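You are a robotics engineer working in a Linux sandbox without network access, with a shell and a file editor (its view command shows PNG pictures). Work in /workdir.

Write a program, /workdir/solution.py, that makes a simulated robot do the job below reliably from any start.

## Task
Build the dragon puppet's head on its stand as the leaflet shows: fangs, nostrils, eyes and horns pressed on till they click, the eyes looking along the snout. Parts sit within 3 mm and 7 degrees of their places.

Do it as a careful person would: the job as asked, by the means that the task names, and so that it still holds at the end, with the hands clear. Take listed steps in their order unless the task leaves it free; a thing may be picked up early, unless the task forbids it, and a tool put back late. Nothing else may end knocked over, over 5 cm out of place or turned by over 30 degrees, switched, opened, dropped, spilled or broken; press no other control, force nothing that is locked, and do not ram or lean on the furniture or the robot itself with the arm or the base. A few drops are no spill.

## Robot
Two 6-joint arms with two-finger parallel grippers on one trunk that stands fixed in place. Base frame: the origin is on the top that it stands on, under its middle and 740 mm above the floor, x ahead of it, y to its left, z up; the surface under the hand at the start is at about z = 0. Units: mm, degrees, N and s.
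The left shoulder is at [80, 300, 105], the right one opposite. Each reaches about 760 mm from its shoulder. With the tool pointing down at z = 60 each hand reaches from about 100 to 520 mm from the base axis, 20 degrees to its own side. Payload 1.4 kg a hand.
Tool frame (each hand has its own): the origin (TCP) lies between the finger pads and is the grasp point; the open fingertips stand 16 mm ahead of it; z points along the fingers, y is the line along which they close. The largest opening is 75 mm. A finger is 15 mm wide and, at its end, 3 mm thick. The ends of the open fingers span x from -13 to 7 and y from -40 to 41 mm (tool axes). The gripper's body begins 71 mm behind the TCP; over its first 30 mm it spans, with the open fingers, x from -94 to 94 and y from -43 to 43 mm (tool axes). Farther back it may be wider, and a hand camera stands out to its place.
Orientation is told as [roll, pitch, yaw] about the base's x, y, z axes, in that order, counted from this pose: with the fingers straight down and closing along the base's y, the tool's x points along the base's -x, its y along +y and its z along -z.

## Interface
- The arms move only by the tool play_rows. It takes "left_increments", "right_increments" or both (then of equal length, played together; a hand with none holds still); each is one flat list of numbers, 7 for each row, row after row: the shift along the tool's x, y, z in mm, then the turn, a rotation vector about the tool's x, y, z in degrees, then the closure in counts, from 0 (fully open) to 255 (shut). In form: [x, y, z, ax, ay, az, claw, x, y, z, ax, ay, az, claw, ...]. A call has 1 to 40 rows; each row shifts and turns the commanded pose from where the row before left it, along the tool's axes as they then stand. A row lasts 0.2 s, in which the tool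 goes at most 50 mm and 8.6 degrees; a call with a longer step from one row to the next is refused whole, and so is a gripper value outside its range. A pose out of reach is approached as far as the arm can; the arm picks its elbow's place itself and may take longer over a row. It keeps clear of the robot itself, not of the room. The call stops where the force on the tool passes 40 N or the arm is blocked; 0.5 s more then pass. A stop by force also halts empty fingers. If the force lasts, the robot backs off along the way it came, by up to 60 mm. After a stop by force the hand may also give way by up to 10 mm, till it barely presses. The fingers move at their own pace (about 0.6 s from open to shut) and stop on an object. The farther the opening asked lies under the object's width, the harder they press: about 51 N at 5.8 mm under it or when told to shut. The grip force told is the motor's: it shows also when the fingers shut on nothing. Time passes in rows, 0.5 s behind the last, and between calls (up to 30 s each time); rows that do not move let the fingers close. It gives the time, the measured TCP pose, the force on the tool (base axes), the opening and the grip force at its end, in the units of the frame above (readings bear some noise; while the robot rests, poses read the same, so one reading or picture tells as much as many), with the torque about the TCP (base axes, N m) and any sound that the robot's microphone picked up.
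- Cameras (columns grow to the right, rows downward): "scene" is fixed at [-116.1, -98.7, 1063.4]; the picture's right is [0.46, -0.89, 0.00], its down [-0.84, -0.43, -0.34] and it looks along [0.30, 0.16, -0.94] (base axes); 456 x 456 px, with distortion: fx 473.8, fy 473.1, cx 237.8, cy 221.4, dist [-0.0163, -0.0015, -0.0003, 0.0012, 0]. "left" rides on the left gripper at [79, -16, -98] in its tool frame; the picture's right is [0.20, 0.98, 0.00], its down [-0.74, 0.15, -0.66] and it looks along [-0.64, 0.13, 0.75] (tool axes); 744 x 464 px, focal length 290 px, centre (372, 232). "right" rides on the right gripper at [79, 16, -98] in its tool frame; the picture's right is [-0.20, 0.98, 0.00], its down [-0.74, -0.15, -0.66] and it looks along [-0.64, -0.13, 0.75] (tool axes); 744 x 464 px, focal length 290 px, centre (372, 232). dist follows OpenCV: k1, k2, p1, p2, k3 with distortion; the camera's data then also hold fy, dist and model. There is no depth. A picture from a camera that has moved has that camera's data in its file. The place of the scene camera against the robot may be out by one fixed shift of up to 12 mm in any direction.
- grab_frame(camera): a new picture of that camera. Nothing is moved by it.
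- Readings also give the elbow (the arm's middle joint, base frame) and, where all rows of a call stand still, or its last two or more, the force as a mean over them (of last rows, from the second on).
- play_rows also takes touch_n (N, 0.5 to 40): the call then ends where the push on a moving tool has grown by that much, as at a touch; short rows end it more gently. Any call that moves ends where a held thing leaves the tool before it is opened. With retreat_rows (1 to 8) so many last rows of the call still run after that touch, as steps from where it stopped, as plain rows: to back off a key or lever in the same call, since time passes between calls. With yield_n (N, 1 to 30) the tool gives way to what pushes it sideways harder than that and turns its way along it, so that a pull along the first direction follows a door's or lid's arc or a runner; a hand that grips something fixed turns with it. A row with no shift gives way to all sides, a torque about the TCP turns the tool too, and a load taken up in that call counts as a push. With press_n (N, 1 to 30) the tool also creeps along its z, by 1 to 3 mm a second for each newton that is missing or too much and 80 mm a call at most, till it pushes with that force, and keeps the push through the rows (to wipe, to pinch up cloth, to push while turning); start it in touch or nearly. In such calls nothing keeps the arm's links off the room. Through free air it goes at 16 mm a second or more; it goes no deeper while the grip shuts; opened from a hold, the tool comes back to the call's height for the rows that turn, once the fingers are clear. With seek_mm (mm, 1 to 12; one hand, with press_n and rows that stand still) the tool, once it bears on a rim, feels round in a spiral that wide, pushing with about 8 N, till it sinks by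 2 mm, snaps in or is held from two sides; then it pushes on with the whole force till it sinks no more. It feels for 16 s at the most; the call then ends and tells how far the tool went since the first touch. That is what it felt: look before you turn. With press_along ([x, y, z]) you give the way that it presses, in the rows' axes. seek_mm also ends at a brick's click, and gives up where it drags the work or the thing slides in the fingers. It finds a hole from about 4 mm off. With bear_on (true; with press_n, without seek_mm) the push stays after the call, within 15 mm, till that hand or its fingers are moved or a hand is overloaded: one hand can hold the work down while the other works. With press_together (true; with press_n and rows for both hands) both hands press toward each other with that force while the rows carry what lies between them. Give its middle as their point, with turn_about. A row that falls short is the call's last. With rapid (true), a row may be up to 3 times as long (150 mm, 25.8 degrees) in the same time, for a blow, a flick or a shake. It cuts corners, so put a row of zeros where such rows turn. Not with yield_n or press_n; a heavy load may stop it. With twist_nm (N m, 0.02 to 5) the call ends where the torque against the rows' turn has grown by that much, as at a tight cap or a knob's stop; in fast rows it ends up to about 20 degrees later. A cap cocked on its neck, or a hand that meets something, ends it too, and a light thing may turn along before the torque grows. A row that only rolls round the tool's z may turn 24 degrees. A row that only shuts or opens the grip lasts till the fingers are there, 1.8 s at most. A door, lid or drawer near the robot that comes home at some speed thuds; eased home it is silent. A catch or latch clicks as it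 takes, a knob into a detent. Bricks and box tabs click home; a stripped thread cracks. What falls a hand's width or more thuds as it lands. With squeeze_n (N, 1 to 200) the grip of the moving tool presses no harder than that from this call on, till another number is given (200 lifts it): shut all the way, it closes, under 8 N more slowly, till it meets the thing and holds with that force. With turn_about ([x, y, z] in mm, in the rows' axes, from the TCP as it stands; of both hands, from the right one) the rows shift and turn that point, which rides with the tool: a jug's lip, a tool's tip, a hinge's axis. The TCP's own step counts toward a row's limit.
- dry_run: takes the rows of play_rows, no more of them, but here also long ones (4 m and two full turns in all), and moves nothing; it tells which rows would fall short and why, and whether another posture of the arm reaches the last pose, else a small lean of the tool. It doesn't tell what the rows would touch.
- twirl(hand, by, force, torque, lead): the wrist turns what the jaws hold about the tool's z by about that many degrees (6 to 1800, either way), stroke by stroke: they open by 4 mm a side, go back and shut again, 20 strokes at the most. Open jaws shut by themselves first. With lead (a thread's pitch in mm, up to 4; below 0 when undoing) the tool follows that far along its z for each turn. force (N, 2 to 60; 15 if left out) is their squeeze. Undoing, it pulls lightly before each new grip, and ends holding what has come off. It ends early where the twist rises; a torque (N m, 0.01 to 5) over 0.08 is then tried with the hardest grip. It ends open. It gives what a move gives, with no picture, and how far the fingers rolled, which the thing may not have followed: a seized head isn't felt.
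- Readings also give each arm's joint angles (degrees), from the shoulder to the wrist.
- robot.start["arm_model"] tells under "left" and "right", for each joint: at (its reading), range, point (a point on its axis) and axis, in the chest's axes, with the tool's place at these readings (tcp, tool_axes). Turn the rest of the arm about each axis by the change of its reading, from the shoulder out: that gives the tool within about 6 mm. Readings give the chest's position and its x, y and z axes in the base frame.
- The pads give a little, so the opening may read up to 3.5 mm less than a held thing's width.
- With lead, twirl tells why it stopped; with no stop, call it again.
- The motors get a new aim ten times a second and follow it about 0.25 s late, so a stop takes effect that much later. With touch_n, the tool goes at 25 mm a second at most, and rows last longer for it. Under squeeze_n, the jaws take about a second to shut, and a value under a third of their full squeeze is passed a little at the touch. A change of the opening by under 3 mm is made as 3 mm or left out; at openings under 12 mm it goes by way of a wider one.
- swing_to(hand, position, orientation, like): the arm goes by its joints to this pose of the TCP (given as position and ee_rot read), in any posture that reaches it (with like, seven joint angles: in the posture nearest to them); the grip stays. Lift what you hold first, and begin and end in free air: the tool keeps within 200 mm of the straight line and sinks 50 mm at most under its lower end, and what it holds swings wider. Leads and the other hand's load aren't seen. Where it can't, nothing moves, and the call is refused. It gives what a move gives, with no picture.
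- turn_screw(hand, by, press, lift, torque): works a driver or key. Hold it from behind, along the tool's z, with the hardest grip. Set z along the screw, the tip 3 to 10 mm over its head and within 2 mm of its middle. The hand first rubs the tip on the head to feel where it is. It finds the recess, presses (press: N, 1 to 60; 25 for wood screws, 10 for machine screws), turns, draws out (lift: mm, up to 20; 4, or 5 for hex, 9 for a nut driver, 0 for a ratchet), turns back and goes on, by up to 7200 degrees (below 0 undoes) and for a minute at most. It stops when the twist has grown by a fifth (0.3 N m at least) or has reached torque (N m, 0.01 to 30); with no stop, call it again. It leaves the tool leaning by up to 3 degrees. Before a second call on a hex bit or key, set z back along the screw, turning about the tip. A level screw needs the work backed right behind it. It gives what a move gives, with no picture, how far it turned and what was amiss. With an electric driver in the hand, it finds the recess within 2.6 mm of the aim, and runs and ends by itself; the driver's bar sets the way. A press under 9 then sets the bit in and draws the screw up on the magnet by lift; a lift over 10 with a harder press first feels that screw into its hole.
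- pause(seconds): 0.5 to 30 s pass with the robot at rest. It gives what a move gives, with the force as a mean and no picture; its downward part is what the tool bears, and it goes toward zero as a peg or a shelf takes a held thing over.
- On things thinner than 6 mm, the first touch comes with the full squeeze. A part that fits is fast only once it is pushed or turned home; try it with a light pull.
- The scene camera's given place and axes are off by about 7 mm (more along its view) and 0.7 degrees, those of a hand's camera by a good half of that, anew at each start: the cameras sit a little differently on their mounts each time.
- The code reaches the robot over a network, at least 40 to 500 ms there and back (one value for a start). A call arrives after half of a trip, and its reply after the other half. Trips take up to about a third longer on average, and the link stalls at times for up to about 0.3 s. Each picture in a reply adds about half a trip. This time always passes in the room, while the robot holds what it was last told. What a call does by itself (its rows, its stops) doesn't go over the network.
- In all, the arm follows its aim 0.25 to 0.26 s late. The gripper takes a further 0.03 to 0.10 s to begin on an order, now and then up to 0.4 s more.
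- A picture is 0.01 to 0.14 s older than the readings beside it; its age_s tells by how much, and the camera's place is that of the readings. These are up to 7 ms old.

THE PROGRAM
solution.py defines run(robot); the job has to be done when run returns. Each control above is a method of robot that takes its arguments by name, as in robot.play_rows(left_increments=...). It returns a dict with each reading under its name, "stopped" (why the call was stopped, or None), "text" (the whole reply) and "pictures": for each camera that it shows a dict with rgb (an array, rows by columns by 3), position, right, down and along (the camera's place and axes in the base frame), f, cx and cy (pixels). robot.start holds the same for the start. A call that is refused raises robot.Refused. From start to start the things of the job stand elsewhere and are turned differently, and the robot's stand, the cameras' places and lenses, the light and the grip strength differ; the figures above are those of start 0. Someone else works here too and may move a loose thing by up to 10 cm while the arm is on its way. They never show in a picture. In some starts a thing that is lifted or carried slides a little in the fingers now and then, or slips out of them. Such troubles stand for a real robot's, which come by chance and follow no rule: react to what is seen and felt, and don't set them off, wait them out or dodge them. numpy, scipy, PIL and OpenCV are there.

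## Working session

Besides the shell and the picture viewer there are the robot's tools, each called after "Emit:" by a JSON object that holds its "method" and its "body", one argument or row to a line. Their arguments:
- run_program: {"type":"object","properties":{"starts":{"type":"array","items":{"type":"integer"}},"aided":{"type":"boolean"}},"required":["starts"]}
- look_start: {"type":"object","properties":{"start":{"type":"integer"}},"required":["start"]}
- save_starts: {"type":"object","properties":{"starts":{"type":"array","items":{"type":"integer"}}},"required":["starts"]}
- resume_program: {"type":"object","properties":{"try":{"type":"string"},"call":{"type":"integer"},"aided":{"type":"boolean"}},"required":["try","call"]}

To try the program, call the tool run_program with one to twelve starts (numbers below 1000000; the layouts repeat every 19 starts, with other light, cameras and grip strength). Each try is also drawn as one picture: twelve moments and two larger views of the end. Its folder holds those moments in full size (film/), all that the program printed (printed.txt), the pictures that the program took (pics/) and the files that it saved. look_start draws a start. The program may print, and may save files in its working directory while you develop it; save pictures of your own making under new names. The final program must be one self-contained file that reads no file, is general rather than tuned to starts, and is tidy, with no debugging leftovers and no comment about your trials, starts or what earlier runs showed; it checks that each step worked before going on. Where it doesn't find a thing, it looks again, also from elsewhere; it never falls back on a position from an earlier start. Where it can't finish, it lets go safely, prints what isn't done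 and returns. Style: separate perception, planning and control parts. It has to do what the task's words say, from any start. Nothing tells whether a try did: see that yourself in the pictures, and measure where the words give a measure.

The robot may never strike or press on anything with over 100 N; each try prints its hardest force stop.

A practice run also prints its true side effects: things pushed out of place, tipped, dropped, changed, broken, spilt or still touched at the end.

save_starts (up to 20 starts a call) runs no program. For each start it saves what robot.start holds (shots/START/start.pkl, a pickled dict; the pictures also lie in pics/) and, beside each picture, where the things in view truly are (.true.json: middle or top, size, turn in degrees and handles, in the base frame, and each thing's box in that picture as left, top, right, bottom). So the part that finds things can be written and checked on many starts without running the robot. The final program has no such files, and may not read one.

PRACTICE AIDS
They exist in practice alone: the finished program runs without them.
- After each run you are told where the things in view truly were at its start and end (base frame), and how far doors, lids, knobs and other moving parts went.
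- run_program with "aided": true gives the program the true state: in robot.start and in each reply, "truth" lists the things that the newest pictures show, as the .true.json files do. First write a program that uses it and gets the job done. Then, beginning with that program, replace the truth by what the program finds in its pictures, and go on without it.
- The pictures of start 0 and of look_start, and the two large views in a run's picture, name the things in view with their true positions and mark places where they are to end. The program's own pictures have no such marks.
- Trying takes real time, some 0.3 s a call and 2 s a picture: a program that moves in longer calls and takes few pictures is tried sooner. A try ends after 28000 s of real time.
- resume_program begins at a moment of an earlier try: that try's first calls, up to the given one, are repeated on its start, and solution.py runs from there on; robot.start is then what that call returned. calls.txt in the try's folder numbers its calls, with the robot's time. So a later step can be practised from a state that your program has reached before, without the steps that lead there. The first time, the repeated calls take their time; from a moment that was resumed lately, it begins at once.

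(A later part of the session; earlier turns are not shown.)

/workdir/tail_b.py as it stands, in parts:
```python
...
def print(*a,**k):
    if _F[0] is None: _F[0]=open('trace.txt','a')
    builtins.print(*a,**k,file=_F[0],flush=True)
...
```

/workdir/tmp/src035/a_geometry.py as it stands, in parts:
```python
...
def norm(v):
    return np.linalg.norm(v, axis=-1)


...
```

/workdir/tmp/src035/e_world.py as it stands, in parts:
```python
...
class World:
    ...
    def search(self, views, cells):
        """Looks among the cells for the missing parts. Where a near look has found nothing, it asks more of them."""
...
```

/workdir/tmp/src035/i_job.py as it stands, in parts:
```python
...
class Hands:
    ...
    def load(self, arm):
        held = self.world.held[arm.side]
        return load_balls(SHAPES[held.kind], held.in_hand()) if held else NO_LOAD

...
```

View /workdir/tmp/a.png

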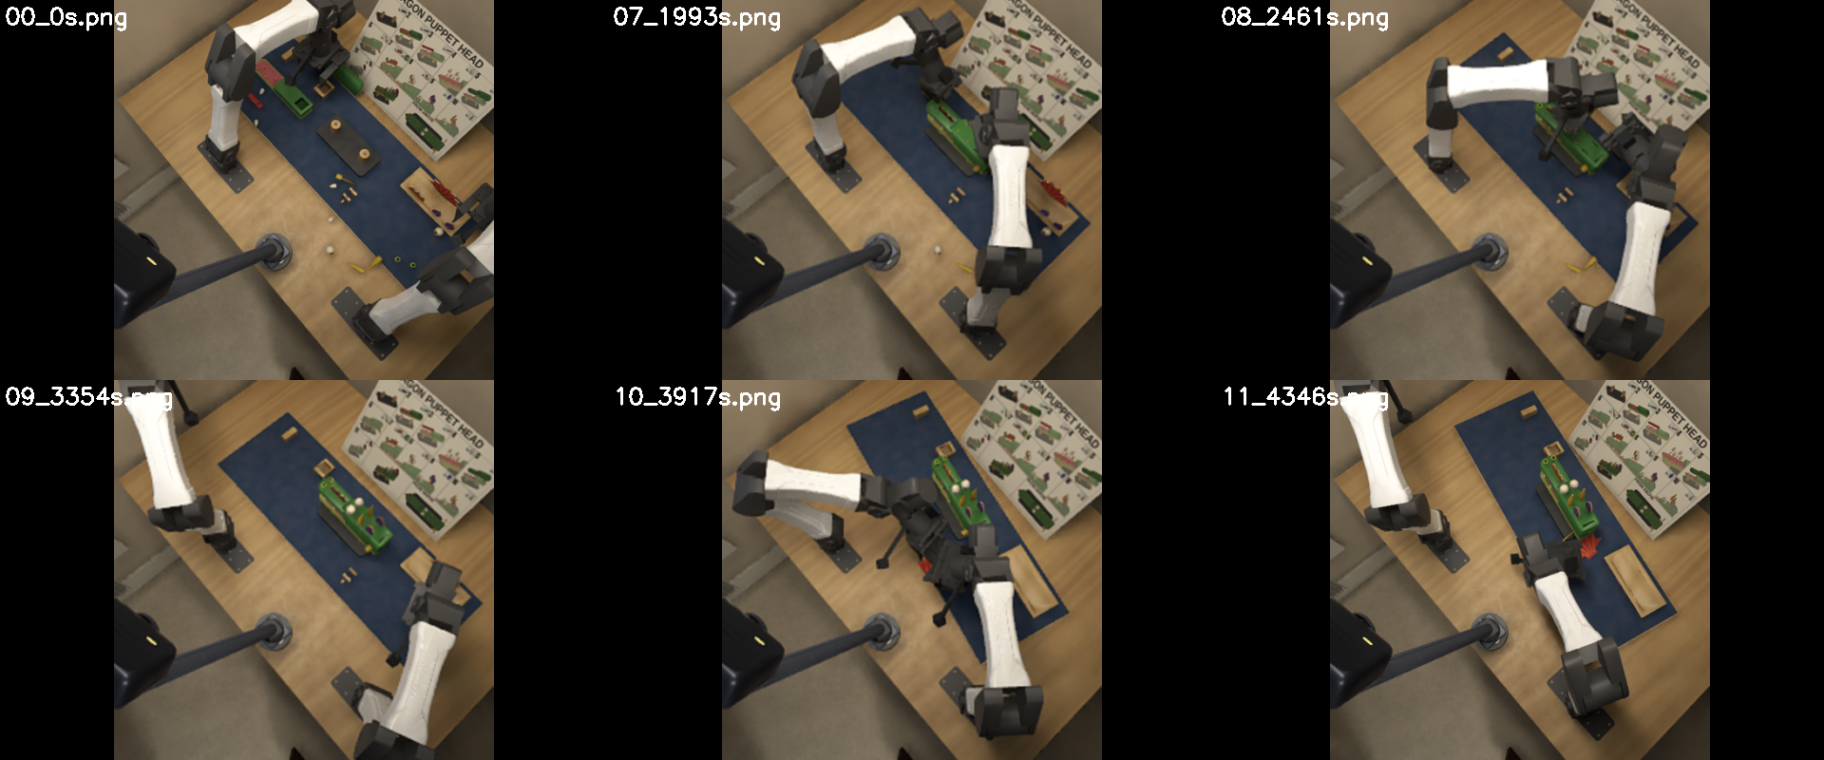

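```bash
cd /workdir; cat src/e_world.py
```

```text
# ======================================================================
# Perception: what is known of the workplace
# ======================================================================

def camera_pose(picture):
    u, _, v = np.linalg.svd(np.stack([picture["right"], picture["down"], picture["along"]], 1))
    return pose(u @ v, picture["position"])


def read_pose(reply, side):
    rotation = Rotation.from_euler("xyz", reply[side + "_ee_rot"], degrees=True).as_matrix()
    return pose(rotation @ TOOL_DOWN, reply[side + "_position"])


def read_joints(reply, side):
    """The angles of the six joints that move, refined by the tool's pose, which is read more finely."""
    joints, read = np.delete(reply[side + "_joint angles"], 2), read_pose(reply, side)
    tool, points, axes = forward(side, joints)
    rates = np.hstack([np.radians(np.cross(axes, tool[:3, 3] - points)), axes])
    miss = np.r_[(read - tool)[:3, 3], turn_vector(read[:3, :3] @ tool[:3, :3].T)]
    return joints + np.linalg.solve(rates @ rates.T + np.eye(6), rates @ miss)


def fixed(kind, shape, frame):
    return Body(kind, shape, Frame(frame))


def hand_bodies(tool, opening):
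    return ([Body("finger", FINGERS[s], Frame(pose(None, s * opening / 2 * Y), parent=tool)) for s in (1, -1)]
            + [Body("arm", PALM, Frame(np.eye(4), parent=tool))])


def link_bodies(tool):
    points = tool.chain()[1]
    return [fixed("arm", shape, pose(turn_onto(Z, end - start), start))
            for shape, start, end in zip(LINKS, points[1:4], points[2:5])]


def arm_bodies(tool, opening):
    camera = Body("arm", CAMERA_BOX[tool.errors.side], Frame(np.eye(4), parent=tool))
    return hand_bodies(tool, opening) + link_bodies(tool) + [camera]


def middle_tint(paint):
    return np.mean(PAINTS[paint][:2], 0)


def gains_against(cast):
    gains = np.exp([-cast[0], 0, -cast[1]]).astype(np.float32)
    return gains / gains.mean()


def blueness(view, points):
    """How much bluer than red a view shows points. It is 0 where it does not show them or is too dark to tell."""
    pixels, depth = view.project(points)
    tints = tint(view.colours(pixels))
    return (tints[..., 1] - tints[..., 0]) * (tints[..., 2] > 3.3) * view.frames(pixels, depth)


def find_mat(views):
    """The mat's pose from pictures that together show most of it. It is the bluest thing, whatever the exposure."""
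    def matlike(points):
        shares = np.max([blueness(view, points) / felt for view, felt in zip(views, felts)], 0)
        warmth = np.min([blueness(view, points) for view in views], 0)
        return np.clip(4 * shares - 1.2, 0, 1) - 0.5 * (warmth < -0.35) - 0.05

    cell = 4.0
    flat = grid(np.arange(0, 760, cell), np.arange(-800, 800, cell), [MAT_TOP])[:, :, 0]
    felts = [max(np.percentile(blueness(view, flat), 95), 0.1) for view in views]
    blue = cv2.morphologyEx((matlike(flat) > 0.5).astype(np.uint8), cv2.MORPH_OPEN, np.ones((9, 9)))
    if blue.sum() * cell ** 2 < 1.2 * MAT_HALF.prod():
        raise Trouble("the mat is not in sight")
    middle, best = flat[blue > 0].mean(0), []
    for yaw in range(-30, 31, 2):
        points = middle + (flat - [380, 0, MAT_TOP]) @ turn(yaw * Z).T
        fit = cv2.blur(matlike(points), tuple(int(2 * half / cell) for half in MAT_HALF[::-1]))
        best.append((fit.max(), yaw, points[np.unravel_index(fit.argmax(), fit.shape)]))
    _, yaw, centre = max(best, key=lambda option: option[0])
    mat = Body("mat", SHAPES["mat"], Frame(pose(turn(yaw * Z), centre), Unknown([0.01, 0.01, 3, 20, 20, 0.01])))
    for view in views:
        view.bodies = [mat]
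    adjust(views, [mat], [mat.frame.error], (8, 5, 3))
    mat.frame = Frame(mat.pose(), Unknown([0.001, 0.001, 0.6, 8, 8, 0.001]))
    return mat


def seat_camera(views, errors):
    """Finds how a camera sits on its mount from where it shows the hand's own fingers."""
    fingers, options = [finger for view in views for finger in view.hand[:2]], []
    for shift in grid([-6, 0, 6], [-6, 0, 6], [-9, 0, 9]).reshape(-1, 3):
        errors.seating.value = np.r_[0, 0, 0, errors.mount[:3, :3] @ shift]
        options.append((agreement(adjust(views, fingers, [errors.seating], (12, 6, 3))), errors.seating.value))
    errors.seating.value = max(options, key=lambda option: option[0])[1]


WIDE_SEARCH = (14, 9, 6, 4, 2.5)

# How a part may have swung (degrees) and slid (mm) between the fingers.
SLIDES = np.array([(0, swing, 0, x, 0, z) for swing in (0, -11, 11) for x in (0, -5, 5) for z in (0, -5, 5)], float)


class Held:
    """A part between the fingers. They centre it and set it square, but leave it free to lie anywhere on the pads."""

    def __init__(self, kind, in_hand, grip):
        meant = inverse(grip.tools)
        pivot = grip.tools[:3, 3] + grip.tools[:3, :3] @ [0, 0, 9.0]
        if kind in SPUN and abs(grip.tools[2, 1]) < 0.5:
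            square = turn_onto(in_hand[:3, 2], in_hand[:3, 2] * [1, 0, 1])
        else:
            square = np.eye(3) if kind == "eye" else turn_onto(in_hand[:3, :3] @ grip.tools[:3, 1], Y)
        frame = turned_about(in_hand, square, apply(in_hand, pivot))
        if kind in TURNED:
            pivot = (EYE_MIDDLE if kind == "eye" else pivot * Z)
        self.nominal = shifted(frame, (apply(meant, pivot) - apply(frame, pivot)) * Y)
        self.kind, self.grip, self.pivot, self.carry, self.tries = kind, grip, pivot, None, 0
        lean, swing = {"eye": (1.5, 1.5), "fang": (0.8, 0.7), "nostril": (0.8, 0.7)}.get(kind, (0.8, 3.0))
        self.error = Unknown([lean, swing, lean, 1.5, 0.3, 1.5])

    def body(self, tool):
        return Body(self.kind, SHAPES[self.kind], Frame(self.nominal, self.error, self.pivot, tool))

    def in_hand(self):
        return Frame(self.nominal, self.error, self.pivot).local()


class World:
    """The things on the table and the arms' errors, as far as the pictures have told."""

    def __init__(self, start):
        self.errors = {side: ArmErrors(side, inverse(read_pose(start, side)) @ camera_pose(start["pictures"][side]))
                       for side in SIDES}
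        self.gains = {camera: np.ones(3, np.float32) for camera in SIDES + ("scene",)}
        self.furniture = [fixed("table", SHAPES["table"], np.eye(4)), fixed("arm", MAST, np.eye(4))]
        feet = {side: pose(None, arm_base(side) * [1, 1, 0]) for side in SIDES}
        self.pedestals = {side: Body("arm", PEDESTAL, Frame(feet[side], parent=errors.ground))
                          for side, errors in self.errors.items()}
        self.mat = self.stand = None
        self.landmarks, self.walls, self.blocks, self.unexplored, self.loose, self.built = [], [], [], [], [], []
        self.held, self.tools, self.trails, self.mirages = {side: None for side in SIDES}, {}, [], []
        self.mishaps, self.releases, self.silent_presses = collections.defaultdict(list), collections.Counter(), 0

    def things(self):
        return self.furniture + self.landmarks + self.loose + self.built

    def ground(self, points):
        """The height of the flat top that things at these points would lie on. Low points pass under the head."""
        height = np.zeros(points.shape[:-1])
        for body in self.landmarks + self.built:
            for hull in body.shape.hulls[:FLAT_TOPS.get(body.kind, 0)]:
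                top = (body.pose()[2, 3] if body.seat else MAT_TOP) + hull.points[:, 2].max()
                over = (np.abs(apply(inverse(body.pose()), points) - hull.centre) < hull.half)[..., :2].all(-1)
                height[over & (top > height) & (top < np.maximum(points[..., 2], 14) + 12)] = top
        return height

    def stands_on_mat(self, body):
        return body.pose()[2, 2] > 0.995 and self.ground(apply(body.pose(), 0.8 * body.shape.points)).min() > 0

    def settling(self, body):
        """How far up a body has to go to lie on the ground, unless it stands on or in something."""
        depth = -afloat(body, self.ground)
        return depth if abs(depth) < 5 and body.shape.radius < 40 and not body.seat else 0.0

    def tool(self, arm):
        """The frame of an arm's tool. It stays the same while the arm rests, and keeps its errors over short moves."""
        last = self.tools.get(arm.side)
        if last is None or np.abs(last.joints - arm.joints).max() > 0.06:
            kept = math.exp(-stretch(last.joints, arm.joints) / 150) if last else 0.0
            self.tools[arm.side] = ToolFrame(self.errors[arm.side], arm.joints, arm.headings,
                                             kept and kept * last.play.value, 0.13 - 0.07 * kept)
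        return self.tools[arm.side]

    def space(self, side, other=None, without=()):
        """What an arm has to keep clear of, the other arm too if that is given."""
        bodies = self.things() + self.walls + self.blocks + self.unexplored + [self.pedestals[OTHER[side]]]
        if other is not None:
            bodies += self.arm_and_load(other)
        return Space(self.errors[side], [body for body in bodies if body not in without], self.mishaps[side])

    def arm_and_load(self, arm):
        return arm_bodies(self.tool(arm), arm.opening) + self.loads(arm.side, self.tool(arm))

    def loads(self, side, tool):
        return [self.held[side].body(tool)] if self.held[side] else []

    def base(self, seat):
        return next(body for body in self.landmarks + self.built if body.kind == seat.base)

    def seat_pose(self, seat):
        return self.base(seat).pose() @ seat.pose

    def lying(self, kind):
        return [body for body in self.loose if body.kind == kind]

    def on_seat(self, seat):
        return next((body for body in self.built if body.seat is seat), None)

    def done(self, seat):
        body = self.on_seat(seat)
        return bool(body and body.home and abs(body.spin) < 4.5)

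    def bases(self):
        return [body for body in self.built if body.kind in BASES]

    def head_astray(self):
        errors = [body.frame.error for body in self.bases() if body.home]
        return any(np.abs(error.value - error.expected).max() > 2.8 for error in errors)

    def raised_end(self):
        """The end of the jaw that lies clearly over its place on the stand: 1 for the front, -1 the rear, or 0."""
        jaw, ends = self.on_seat(SEATS[0]), np.array([-120 * X, 120 * X])
        lifts = (apply(jaw.frame.local(), ends) - apply(jaw.seat.pose, ends))[:, 2]
        return int(np.sign(lifts[1] - lifts[0])) if lifts.max() > 3.5 else 0

    def refit_stand(self, views):
        """Finds anew where the stand is, with the head on it."""
        self.stand.frame.error.hold([0.01, 0.01, 5, 10, 10, 0.01])
        for body in self.bases():
            body.frame.error.value = body.frame.error.expected = np.zeros(6)
        unknowns = [self.stand.frame.error] + [view.tool.play for view in views]
        adjust(views, [self.stand] + self.bases(), unknowns, WIDE_SEARCH)
        self.fit(views, self.bases())
        for body in self.bases():
            body.frame.error.expected = body.frame.error.value

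    def holding_spots(self, seat):
        """Where the seat's base has to be held down while a part is pressed on, if that would tip it."""
        beyond = apply(inverse(self.stand.pose()), self.seat_pose(seat)[:3, 3])[0]
        return HOLDS[seat.base, np.sign(beyond)] if abs(beyond) > 66 and seat.kind != "pin" else []

    def take(self, side, body, held):
        self.loose = [other for other in self.loose if other is not body]
        self.built = [other for other in self.built if other is not body]
        self.held[side] = held

    def lose(self, side, place):
        self.held[side] = None
        self.trails.append(place)

    def focus_on(self, seat):
        return None if seat.kind in BASES else self.seat_pose(seat)[:3, 3]

    def set_on(self, seat):
        self.built.append(Body(seat.kind, SHAPES[seat.kind], self.seated(seat, 1.0, 1.0)))
        self.built[-1].seat = seat
        self.releases[seat.kind] += 1
        return self.built[-1]

    def seated(self, seat, turns, shift):
        """The frame of a part that is about on its seat. A plate can do little but rise in its slot or lean from it."""
        spreads, pivot = np.repeat([turns, shift], 3), SHAPES[seat.kind].centre
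        if seat.kind in PLATES:
            spreads, pivot = spreads * [1.5, 1.5, 0.5, 0.25, 0.25, 1], 4 * Z
        return Frame(seat.pose, Unknown(spreads), pivot, self.base(seat).frame)

    def forget(self, body):
        self.built.remove(body)
        self.trails.append(self.seat_pose(body.seat)[:3, 3])

    def check(self, body, views):
        """Looks how a part sits, and tells whether it shows on its seat. Where it has to click, the sound decides."""
        seat, base = body.seat, self.base(body.seat)
        body.frame = self.seated(seat, 2.0, 2.0)
        for view in views:
            view.focus = self.focus_on(seat)
        self.fit(views, [base])
        rises = np.arange(0, seat.depth + 3, 4.0)[:, None]
        best_start(views, [body], body.frame.error, rises * np.r_[0, 0, 0, seat.pose[:3, 2]])
        merit = agreement([outline for outline in self.fit(views, [body, base], (3, 2)) if outline.body is body])
        astray = norm(apply(body.frame.local(), body.shape.points) - apply(seat.pose, body.shape.points)).max()
        body.rise = max(seat.pose[:3, 2] @ body.frame.error.value[3:], 0.0)
        if not seat.clicks:
            # A plate that keeps tipping over within the play of its slot is left so.
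            play = 2.8 if seat.kind in PLATES and self.releases[seat.kind] > 2 else 0.0
            body.home = merit > 0.2 and astray < 2.8 + 0.012 * body.shape.radius + play and body.rise < 2
        if body.home:
            body.frame = self.seated(seat, 1.0, 1.0)
        return merit > (0.08 if body.home else 0.2)

    def find_swing(self, skull, views):
        """Finds by how much (mm) the end of the snout lies aside, as the skull can swing a little on its tenon."""
        error = skull.frame.error
        error.value = error.expected = np.zeros(6)
        error.hold([1, 1, 2, 2, 2, 1])
        self.fit(views, self.bases(), (6, 4, 2.5, 2, 2))
        error.expected = error.value
        error.hold([0.5] * 6)
        return apply(inverse(skull.seat.pose) @ skull.frame.local(), np.array([105.0, 0, 28]))[1]

    def find_gaze(self, eye, views):
        """Finds by how much an eye is spun on its peg, and tells whether the views show that."""
        base, before = self.base(eye.seat), eye.frame
        self.fit(views, [eye, base])
        spun = inverse(base.pose()) @ turn_gaze(views, eye).pose()
        eye.frame = Frame(spun, Unknown([1, 1, 10, 1, 1, 1]), eye.shape.centre, base.frame)
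        sure = iris_points(self.fit(views, [eye], (4, 2.5, 2))) > 24
        if sure:
            eye.spin = turn_vector(inverse(eye.seat.pose) @ eye.frame.local())[2]
        else:
            eye.frame = before
        return sure

    def doubtful(self, views):
        """The parts on the head that do not show well at their places."""
        self.fit(views, self.bases())
        small = [body for body in self.built if body.kind not in BASES + ("tongue",)]
        found = [outline for view in views for outline in outlines(view, small, 2.5)]
        merits = [agreement([outline for outline in found if outline.body is body]) for body in small]
        return [body for body, merit in zip(small, merits)
                if merit < 0.12 or body.kind == "pin" or body.kind in PLATES and merit < 0.3]

    def review(self, body, views, least):
        """Recognises a loose part anew in near views, as whichever of its look-alikes suits them best."""
        self.loose.remove(body)
        place = np.r_[body.centre()[:2], self.ground(body.centre()[None])]
        witnesses = self.witnesses(views, place[2])
        same = loose_body(body.kind, body.pose(), 8.0, 4.0)
        options = [rate(views, turn_gaze(views, same) if body.kind == "eye" else same, self.ground, (12, 8, 5, 3, 2))]
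        if options[0].merit < 0.65:
            options += [recognise(witnesses, kind, place, self.ground, 8 + 0.4 * body.shape.radius)
                        for kind in next(kinds for kinds in LOOK_ALIKES if body.kind in kinds)]
        best = max(filter(None, options), key=lambda option: option.merit + 0.03 * (option is options[0]))
        if best.merit < least:
            self.trails.append(place)
            self.mirages.append(place)
            raise Trouble(f"the {body.kind} is not where it was")
        if not self.missing()[best.kind] and self.lying(best.kind):
            mistaken = min(self.lying(best.kind), key=lambda other: other.merit)
            self.loose.remove(mistaken)
            self.trails.append(mistaken.centre())
        self.loose.append(best)
        witnesses.add(best)
        self.fit(views, [best], (3, 2))
        return best

    def free_spots(self, kind, without, count):
        """Spots on the mat or before it with room round them for a kind, at an easy reach for one arm or both."""
        size = 0.6 * SHAPES[kind].radius
        spots = np.vstack([self.on_mat(15, size + 22).reshape(-1, 3),
                           self.cells(-215, -MAT_HALF[0] - size - 22, -400, 400, 15).reshape(-1, 3) * [1, 1, 0]])
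        others = [body for body in self.things() + self.blocks
                  if body is not without and body.kind not in ("table", "mat")]
        room = Space(None, others).distances(spots + 6 * Z, 200.0) - size
        strain = np.array([np.abs(norm((spots - arm_base(side))[:, :2]) - 330) for side in SIDES])
        appeal = np.minimum(room, 65) / 12 - 1.5 * (spots[:, 2] == 0)
        weights = np.exp(appeal - (np.array([*strain, strain.max(0)]) / 90) ** 2) * (room > 12) + 1e-30
        return RANDOM.choice(spots, count, p=(weights / weights.sum(1, keepdims=True)).mean(0))

    def image(self, camera, picture):
        return cv2.GaussianBlur(picture["rgb"].astype(np.float32), (0, 0), 0.6) * self.gains[camera]

    def scene_view(self, picture):
        lens = np.array([[picture["f"], 0, picture["cx"]], [0, picture["f"], picture["cy"]], [0, 0, 1]])
        image = cv2.undistort(self.image("scene", picture), lens, np.asarray(picture.get("dist", np.zeros(5))))
        return View(image, picture["f"], lens[:2, 2] - 0.5, Frame(camera_pose(picture)))

    def hand_view(self, picture, arm, other):
        errors, tool, far = self.errors[arm.side], self.tool(arm), self.tool(other)
        view = View(self.image(arm.side, picture), picture["f"], (picture["cx"] - 0.5, picture["cy"] - 0.5),
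                    Frame(errors.mount, errors.seating, parent=tool), tool=tool)
        view.hand, view.plays = hand_bodies(tool, arm.opening), [tool.play, far.play]
        view.loads = self.loads(arm.side, tool) + self.loads(other.side, far)
        far_arm = arm_bodies(far, other.opening)
        view.holding = far_arm[:2] if self.held[other.side] else []
        view.robot = view.hand + link_bodies(tool)[:2] + far_arm + list(self.pedestals.values()) + view.loads
        view.bodies = self.things() + view.robot
        return view

    def fit(self, views, bodies, widths=(6, 4, 2.5, 2), loads=True):
        """Fits the bodies, the hands and what they hold to the views, and gives the outlines."""
        bodies = list(dict.fromkeys(bodies + [load for view in views for load in view.loads if loads]))
        unknowns = [body.frame.error for body in bodies] + [play for view in views for play in view.plays]
        return adjust(views, bodies + [finger for view in views for finger in view.holding], unknowns, widths)

    def find_load(self, side, views, anchors):
        """Fits the anchors and a held part that may have slid. Tells how well the part agrees with each view."""
        self.fit(views, anchors, WIDE_SEARCH, loads=False)
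        best_start(views, [load for view in views for load in view.loads], self.held[side].error, SLIDES)
        found = self.fit(views, anchors, (4, 2.5, 2))
        return [agreement([o for o in found if o.view is view and o.body in view.loads]) for view in views]

    def cells(self, x0, x1, y0, y1, spacing):
        """A level grid over a part of the table, told from the mat's middle."""
        return apply(self.mat.pose(), grid(np.arange(x0, x1, spacing), np.arange(y0, y1, spacing), [0.0])[:, :, 0])

    def on_mat(self, spacing, border=0.0):
        x, y = MAT_HALF - border
        return self.cells(-x, x, -y, y, spacing)

    def on_table(self, spacing):
        near, _, right, left = TABLE_BEYOND
        return self.cells(near, MAT_HALF[0] + 110, right + 20, left - 20, spacing) * [1, 1, 0]

    def round_about(self, place, spacing):
        span = np.arange(-135, 136, spacing)
        return grid(span + place[0], span + place[1], [0.0])[:, :, 0]

    def over_stand(self, height, spacing):
        cells = grid(np.arange(-135, 135, spacing), np.arange(-40, 41, spacing), [height])[:, :, 0]
        return apply(self.stand.pose(), cells)

    def open_cells(self, cells):
        """Points just over the ground at those of the cells that are free of known things."""
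        points = level(cells.reshape(-1, 3)[:, :2], self.ground(cells.reshape(-1, 3)) + 8)
        return points[Space(None, self.things() + self.walls + list(self.pedestals.values())).distances(points) > 4]

    def witnesses(self, views, height=0.0):
        """Witnesses for what lies on the ground at about a height."""
        for view in views:
            view.bodies = self.things() + view.robot
        raised = [body for body in self.things() if body.kind in ("stand",) + BASES and body not in self.loose]
        below = raised[-1:] if height > 60 else raised[:1] if height > 22.5 else []
        return Witnesses(views, below + [body for body in self.things() if body.kind in ("table", "mat", "rack")])

    def place_mat(self, views):
        """Finds the mat. Till the hands' cameras have seen more, all round it counts as taken."""
        self.mat = find_mat(views)
        self.landmarks = [self.mat]
        x0, x1, y0, y1 = TABLE_BEYOND
        walls = [block(x1, x1 + 200, y0, y1, -50, 1200), block(x0, x1, y1, y1 + 200, -50, 1200),
                 block(x0, x1, y0 - 200, y0, -50, 1200)]
        self.walls = [Body("wall", Shape([Hull(points) for points in walls]), self.mat.frame)]
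        board = pose(turn(25 * Y), [MAT_HALF[0] + 10, 0, -MAT_TOP])
        self.unexplored = [fixed("unknown", Shape([Hull(block(x0 + 70, x1, y0, y1, 0, 90))]), self.mat.pose()),
                           fixed("unknown", Shape([Hull(block(0, 200, y0, y1, 0, 600))]), self.mat.pose() @ board)]

    def balance(self, views):
        """Takes out each camera's colour cast, going by the mat and the table."""
        for side in SIDES:
            witnesses = self.witnesses([view for view in views if view.tool.errors.side == side])
            bare = self.cells(-270, -180, -400, 400, 15) * [1, 1, 0]
            casts = [np.median(np.vstack([tints for _, tints, _ in witnesses.tints(cells.reshape(-1, 3))]), 0)[:2]
                     - middle_tint(paint) for cells, paint in ((self.on_mat(15, 35), "blue"), (bare, "wood"))]
            gains = gains_against(np.mean(casts, 0))
            self.gains[side] = self.gains[side] * gains
            for view in witnesses.views:
                view.image *= gains

    def calibrate(self, views, bodies, widths):
        """Fits the arms' errors and the bodies' places together."""
        fingers = [body for view in views for body in view.hand[:2]]
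        unknowns = [unknown for errors in self.errors.values() for unknown in errors.unknowns]
        unknowns += [body.frame.error for body in bodies] + [view.tool.play for view in views]
        return adjust(views, bodies + fingers, unknowns, widths, most=160)

    def calibrate_on_mat(self, views):
        """Finds the arms' errors from where their cameras show the mat. An arm that does not agree is begun anew."""
        arms = self.errors.values()
        coarse = [unknown for errors in arms for unknown in (errors.offsets, errors.footing)] + [self.mat.frame.error]
        for least in np.linspace(0.55, 0.3, 8):
            adjust(views, [self.mat], coarse, (45, 30, 20, 12, 8, 5), most=120)
            found = [outline for outline in self.calibrate(views, [self.mat], (4, 2.5)) if outline.body is self.mat]
            astray = [errors for errors in arms
                      if agreement([o for o in found if o.view.tool.errors is errors]) < least]
            if not astray:
                return
            spoilt = [unknown for errors in astray for unknown in errors.unknowns if unknown is not errors.seating]
            for unknown in spoilt + [view.tool.play for view in views]:
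                unknown.value = unknown.expected
            for errors in astray:
                errors.offsets.value = RANDOM.normal(size=6) * [0.5, 0.5, 0.5, 3, 2, 4]
        raise Trouble("the hands' pictures do not agree with the mat")

    def missing(self):
        """How many parts of each kind are not accounted for."""
        known = self.loose + self.built + [grip for grip in self.held.values() if grip]
        return COUNTS - collections.Counter(part.kind for part in known)

    def search(self, views, cells):
        """Looks among the cells for the missing parts. Where a near look has found nothing, it asks more of them."""
        def plausible(body):
            return body.merit > 0.5 or all(norm((body.centre() - place)[:2]) > 14 for place in self.mirages)

        witnesses, missing = self.witnesses(views, cells[0, 0, 2]), self.missing()
        for kinds in LOOK_ALIKES:
            self.loose += discover(witnesses, {kind: missing[kind] for kind in kinds}, cells, self.ground, plausible)

    def take_in(self, views):
        """Learns the arms' errors and what stands on the table from views all over it."""
        self.balance(views)
        for errors in self.errors.values():
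            seat_camera([view for view in views if view.tool.errors is errors][::2], errors)
        self.calibrate_on_mat(views)
        footings = [errors.footing.value[3:] for errors in self.errors.values()]
        self.furniture[1].frame.nominal = pose(None, np.mean(footings, 0))
        for view in views:
            view.tool.play.hold([0.02] * 6)
        self.landmarks, self.loose = [self.mat], []
        leaflet = find_leaflet(self.witnesses(views).views, self.mat.pose())
        self.landmarks += [leaflet] if leaflet else []
        for kind in ("stand", "rack"):
            cells = self.on_mat(8) * [1, 1, 0]
            self.landmarks += discover(self.witnesses(views), {kind: 1}, cells, self.ground, self.stands_on_mat)
        self.stand = next((body for body in self.landmarks if body.kind == "stand"), None)
        if self.stand is None:
            raise Trouble("the stand is not in sight")
        if self.stand.pose()[1, 0] < 0:
            self.stand.frame = loose_body("stand", self.stand.pose() @ pose(turn(180 * Z))).frame
        self.search(views, self.on_table(5))
        self.loose = [body for body in self.loose if body.merit > 0.5]
        self.calibrate(views, [self.mat, self.stand] + self.loose, (3, 2))
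        self.search(views, self.on_table(5))
        self.blocks = wooden_blocks(Witnesses(views, self.furniture[:1] + [self.mat]), self.on_mat(3, 5))
        self.unexplored = [] if leaflet else self.unexplored[1:]
```

```bash
cd /workdir; for n in 1621 1624 1629 1636; do cat runs/035_start1012/pics/${n}_right.json | cut -c1-170; echo; done; cat > tmp/lifts.py <<'E'
import glob,re,json,sys,numpy as np
# finds pairs of consecutive same-camera pictures that look like "last look before grip" -> "look after lift"
for run in sorted(glob.glob('runs/035_*')+glob.glob('runs/033_*')+glob.glob('runs/032_*')):
    fs=sorted(glob.glob(run+'/pics/*_*.json'),key=lambda f:int(re.search(r'pics/(\d+)',f)[1]))
    P=[(int(re.search(r'pics/(\d+)',f)[1]),re.search(r'_(\w+)\.json',f.split('/')[-1])[1],json.load(open(f))) for f in fs if 'true' not in f]
    out=[]
    for i in range(3,len(P)):
        q=P[i-3:i+1]
        if len({s for _,s,_ in q})>1: continue
        pos=np.array([p['position'] for _,_,p in q]); al=np.array([p['along'] for _,_,p in q])
        if np.abs(al-al[0]).max()>0.2: continue
        d=np.diff(pos,axis=0); n=np.linalg.norm(d,axis=1)
        if 6<n[1]<20 and 8<n[0]<75 and n[2]<30 and q[3][0]-q[2][0]>=3 and pos[2,2]<190:
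            out.append(f"{q[3][0]}:{d[2,2]:.0f}")
    print(run[5:],' '.join(out))
E
python3 tmp/lifts.py
```

```text
{"position": [458.8, -332.2, 159.8], "right": [-0.9785, 0.1645, 0.1243], "down": [0.1718, 0.3177, 0.9325], "along": [0.1139, 0.9338, -0.3391], "f": 289.6, "cx": 372.0, "c

{"position": [457.3, -306.1, 112.0], "right": [-0.9797, 0.1547, 0.1279], "down": [0.1712, 0.312, 0.9345], "along": [0.1047, 0.9374, -0.3322], "f": 289.6, "cx": 372.0, "cy

{"position": [457.9, -301.6, 101.0], "right": [-0.9794, 0.1613, 0.1213], "down": [0.1661, 0.3023, 0.9386], "along": [0.1148, 0.9395, -0.3229], "f": 289.6, "cx": 372.0, "c

{"position": [458.0, -302.0, 103.9], "right": [-0.9777, 0.1478, 0.1498], "down": [0.1898, 0.3111, 0.9312], "along": [0.0911, 0.9388, -0.3322], "f": 289.6, "cx": 372.0, "c

032_start1 86:18 144:22 191:20 221:19 274:21 302:20 366:19 445:23 481:21 562:15 610:24 631:24 704:23 766:22 887:22 965:21 1018:23 1072:20 1124:19 1172:21 1210:23 1244:23 1304:20 1346:-0 1368:21
032_start11 92:18 134:20 180:22 235:22 268:23 298:21 383:21 419:22 473:20 507:20 566:25 608:21 663:16 716:21 750:21 823:20 852:21 901:21 994:21 1061:20 1120:22 1154:22 1212:21 1262:20 1301:20 1332:22 1361:22 1394:21 1451:19 1495:1 1517:23
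032_start14 91:20 150:21 194:20 272:21 308:22 372:17 406:19 528:17 558:21 655:17 718:23 752:20 815:22 866:19 923:23 1010:22 1070:21 1141:24 1205:23 1269:16 1370:22 1410:18 1432:21
032_start15 104:19 150:20 216:22 255:22 380:22 411:23 444:10 479:22 510:22 575:23 690:21 770:17 804:15 853:21 890:22 972:22 1018:24 1098:22 1167:22 1223:23 1275:23 1327:19 1384:23 1419:23 1473:21 1508:21 1597:22
032_start18 90:18 141:22 201:21 234:21 297:22 328:22 385:20 438:24 467:21 499:21 577:15 661:23 710:21 744:22 796:21 857:18 916:23 946:22 1010:21 1090:24 1133:24 1185:19 1216:22 1263:20 1309:14 1332:20
032_start2 91:18 143:23 206:22 241:22 293:20 359:18 390:23 491:19 530:21 577:27 620:21 657:19 733:20 784:23 861:23 890:23 934:22 994:24 1069:19 1146:18 1179:22 1210:23 1256:22 1297:21 1347:18 1381:23 1412:20 1465:20 1552:21 1619:-1
032_start21 94:18 152:22 203:22 256:21 291:24 390:21 427:22 454:20 483:22 543:20 604:27 638:21 702:17 758:19 831:22 865:22 903:18 964:19 1022:21 1086:22 1445:23 1525:18 1561:19 1633:19 1663:22 1716:20 1788:20 1867:0
032_start3 87:18 135:21 200:21 229:21 280:21 317:20 370:20 420:24 443:21 474:22 565:16 623:19 657:22 685:20 753:20 782:21 869:22 943:23 1020:19 1109:23 1207:21 1255:21 1309:19 1342:22 1405:22 1455:-2 1480:22
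032_start4 150:13 207:21 258:22 309:22 343:23 369:21 413:22 448:21 543:21 571:22 607:27 671:22 756:16 806:21 832:21 896:24 925:21 986:22 1056:18 1140:23
032_start6 87:18 169:21 239:21 290:21 366:19 396:20 492:22 524:21 607:20 664:15 710:21 738:21 765:20 801:23 827:20 855:21 891:21 949:19 986:22 1039:22 1136:20 1171:19 1245:22 1300:21 1373:22 1419:21 1485:20 1518:20 1564:21 1611:-5 1632:23 1706:18
032_start7 148:18 215:22 259:21 301:21 359:21 405:26 426:22 458:24 543:15 591:23 645:24 675:19 730:18 808:22 895:20 967:22 1034:21 1110:23 1173:19 1234:24 1272:22 1329:22 1363:22 1437:25
032_start9 94:20 150:22 197:22 227:23 287:24 320:21 387:22 459:23 490:22 570:17 640:19 700:22 731:20 777:20 855:22 925:19 950:22 1007:21 1040:22 1124:22 1179:21 1222:22 1256:23 1321:23 1396:24
033_start14 95:18 159:22 224:20 288:21 323:20 393:22 445:16 479:19 566:22 599:21 708:19 767:22 798:22 848:23 907:18 972:24 1046:23 1115:22 1162:22 1214:23 1270:21 1338:20 1365:21 1408:17 1431:23
033_start18 93:20 143:21 201:22 230:22 306:23 359:20 392:22 452:21 568:21 643:24 683:22 736:18 793:18 827:21 892:20 924:20 969:22 1031:22 1120:19 1147:22 1197:21 1275:20 1315:20 1362:20 1395:22 1438:21 1503:22 1676:4 1735:4
033_start31 91:19 150:23 190:21 222:22 280:20 320:23 351:22 413:21 505:22 583:18 626:20 700:21 756:19 836:13 901:22 954:22 1007:23 1060:21 1118:23 1153:19 1186:24 1220:23 1271:20 1338:20
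033_start38 92:20 179:21 228:20 256:19 305:20 338:22 411:21 459:25 498:26 530:24 606:16 655:22 686:22 750:23 786:20 846:21 918:20 1000:23 1090:20 1168:22 1209:21 1265:21 1300:22 1350:21 1418:20
033_start4 87:16 143:22 186:21 233:21 260:22 288:20 342:24 378:22 434:21 482:30 548:22 580:21 676:18 728:23 759:22 813:23 848:21 897:21 984:21 1044:18 1100:21 1158:21 1201:22 1242:23 1273:23 1303:23 1337:22 1396:20 1485:20
033_start43 92:19 166:20 215:21 254:19 282:20 334:20 372:22 406:20 437:19 518:23 590:21 665:20 736:22 769:24 821:22 860:20 917:21 978:18 1049:24 1135:-8 1142:14 1245:17 1289:22 1353:22 1388:22 1426:21 1478:22 1523:0 1543:22
033_start46 83:18 136:21 172:23 217:29 239:21 291:22 325:24 415:23 491:21 585:15 642:19 690:20 743:20 821:21 895:19 945:22 971:21 1025:22 1073:22 1115:20 1146:21 1189:22 1238:-1 1267:25
033_start48 151:19 233:21 288:28 336:22 372:21 476:15 506:22 532:24 564:19 597:22 628:23 690:21 716:22 818:20 883:18 930:20 960:20 1016:23 1057:25 1137:24 1214:19 1265:22 1316:21 1378:23 1425:21 1468:21 1523:23 1575:0 1601:21
033_start50 88:19 162:20 243:22 271:21 324:22 356:20 388:22 454:22 526:23 613:18 668:21 737:21 785:18 847:19 916:24 960:20 1015:23 1061:21 1117:22 1145:20 1171:21 1208:22 1260:21 1302:-2 1328:23
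033_start51 92:18 152:24 204:21 240:23 313:22 344:22 406:21 488:21 517:22 598:16 664:23 694:20 758:22 787:20 846:24 928:21 996:20 1085:21 1143:21 1204:22 1255:23 1288:24 1334:21 1380:14 1403:21
033_start54 89:17 132:17 183:20 227:19 258:22 284:22 357:21 388:20 417:21 470:20 586:22 680:19 749:21 849:20 894:20 955:20 1013:20 1071:22 1105:20 1157:22 1209:21 1261:19 1290:20 1321:22 1358:20 1404:-4 1429:23
033_start55 88:19 181:22 228:22 274:19 303:20 367:21 422:28 444:22 547:16 607:22 685:21 715:21 771:18 835:19 912:22 986:22 1022:22 1084:22 1132:22 1185:21 1220:19 1276:23 1338:13 1373:23
035_start1008 94:20 140:21 199:19 229:22 309:20 342:23 401:22 487:23 512:22 617:12 693:22 767:22 814:-7 821:22 904:21 955:23 997:22 1049:16 1074:22 1124:22 1171:21 1202:21 1249:20 1324:3 1427:18
035_start1009 85:18 166:23 225:23 256:22 302:22 331:21 395:24 420:21 466:26 528:20 559:24 659:20 712:20 790:20 821:23 884:22 943:23 1013:24 1100:23 1178:22 1232:21 1301:22 1332:20 1408:21 1505:21
035_start1010 94:17 147:21 188:23 217:22 263:22 297:25 374:17 441:26 484:20 517:21 598:17 650:23 686:22 749:22 781:21 839:22 900:19 991:23 1048:21 1133:21 1182:24 1232:20 1267:22 1339:20 1388:3 1415:18
035_start1011 89:20 172:20 240:22 273:21 323:23 376:22 406:23 435:23 495:22 526:22 569:26 588:22 619:22 660:20 739:18 782:23 811:21 888:21 915:21 962:22 1024:26 1094:23 1139:21 1211:22 1254:20 1318:22 1350:21 1398:16 1473:20
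035_start1012 151:17 197:24 267:23 298:22 346:20 383:21 446:23 479:23 570:21 598:23 678:18 774:19 839:21 868:21 932:25 1000:19 1094:23 1160:23 1186:20 1255:21 1307:22 1363:23 1394:21 1429:22 1487:19 1636:3 1801:24
035_start1013 91:16 159:20 252:21 307:22 337:22 435:18 468:22 498:21 583:22 662:14 707:20 776:23 808:21 874:23 968:21 995:21 1053:22 1175:21 1246:21 1305:23 1378:22 1410:21 1454:22 1493:1 1516:19
035_start1014 147:18 205:20 263:23 317:23 385:20 439:26 458:22 487:20 566:17 627:21 707:20 739:23 810:20 879:21 963:21 1013:22 1043:19 1098:20 1164:21 1216:23 1247:21 1307:21 1336:21 1411:24
035_start1016 90:19 178:22 229:21 268:23 327:20 363:20 458:22 540:23 573:19 649:15 703:21 940:20 1012:19 1049:24 1099:22 1165:21 1267:22 1299:22 1344:21 1379:22 1427:21 1494:20 1560:20 1597:21 1659:23 1751:22
035_start1017 92:20 152:22 197:28 228:24 259:21 290:21 387:19 421:21 536:22 568:21 596:21 702:5 732:23 837:15 905:20 1051:23 1087:21 1146:21 1202:17 1288:21 1366:22 1413:20 1473:23 1516:22 1565:22 1595:20 1652:22 1717:20
035_start1018 88:19 138:24 205:20 234:23 284:24 323:22 401:23 428:21 507:22 602:18 672:24 706:21 737:22 790:18 824:23 868:22 935:23 1027:24 1120:18 1168:25 1219:21 1271:20 1305:22 1338:23 1369:23 1421:22 1466:-3 1491:22
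035_start1022 95:21 142:22 183:26 209:20 242:21 294:21 331:22 413:22 448:20 499:29 543:21 613:20 712:21 745:17 799:23 840:22 889:21 944:21 1020:23 1108:22 1157:22 1224:21 1270:21 1312:21 1340:20 1411:23 1481:24
035_start1025 87:16 153:22 202:23 235:22 332:20 363:22 428:19 466:22 498:20 533:22 619:21 650:21 767:16 831:19 860:20 923:23 953:19 1017:22 1080:20 1165:23 1252:21 1284:25 1350:21 1396:21 1442:22 1474:22 1536:22 1577:-3 1599:22
```

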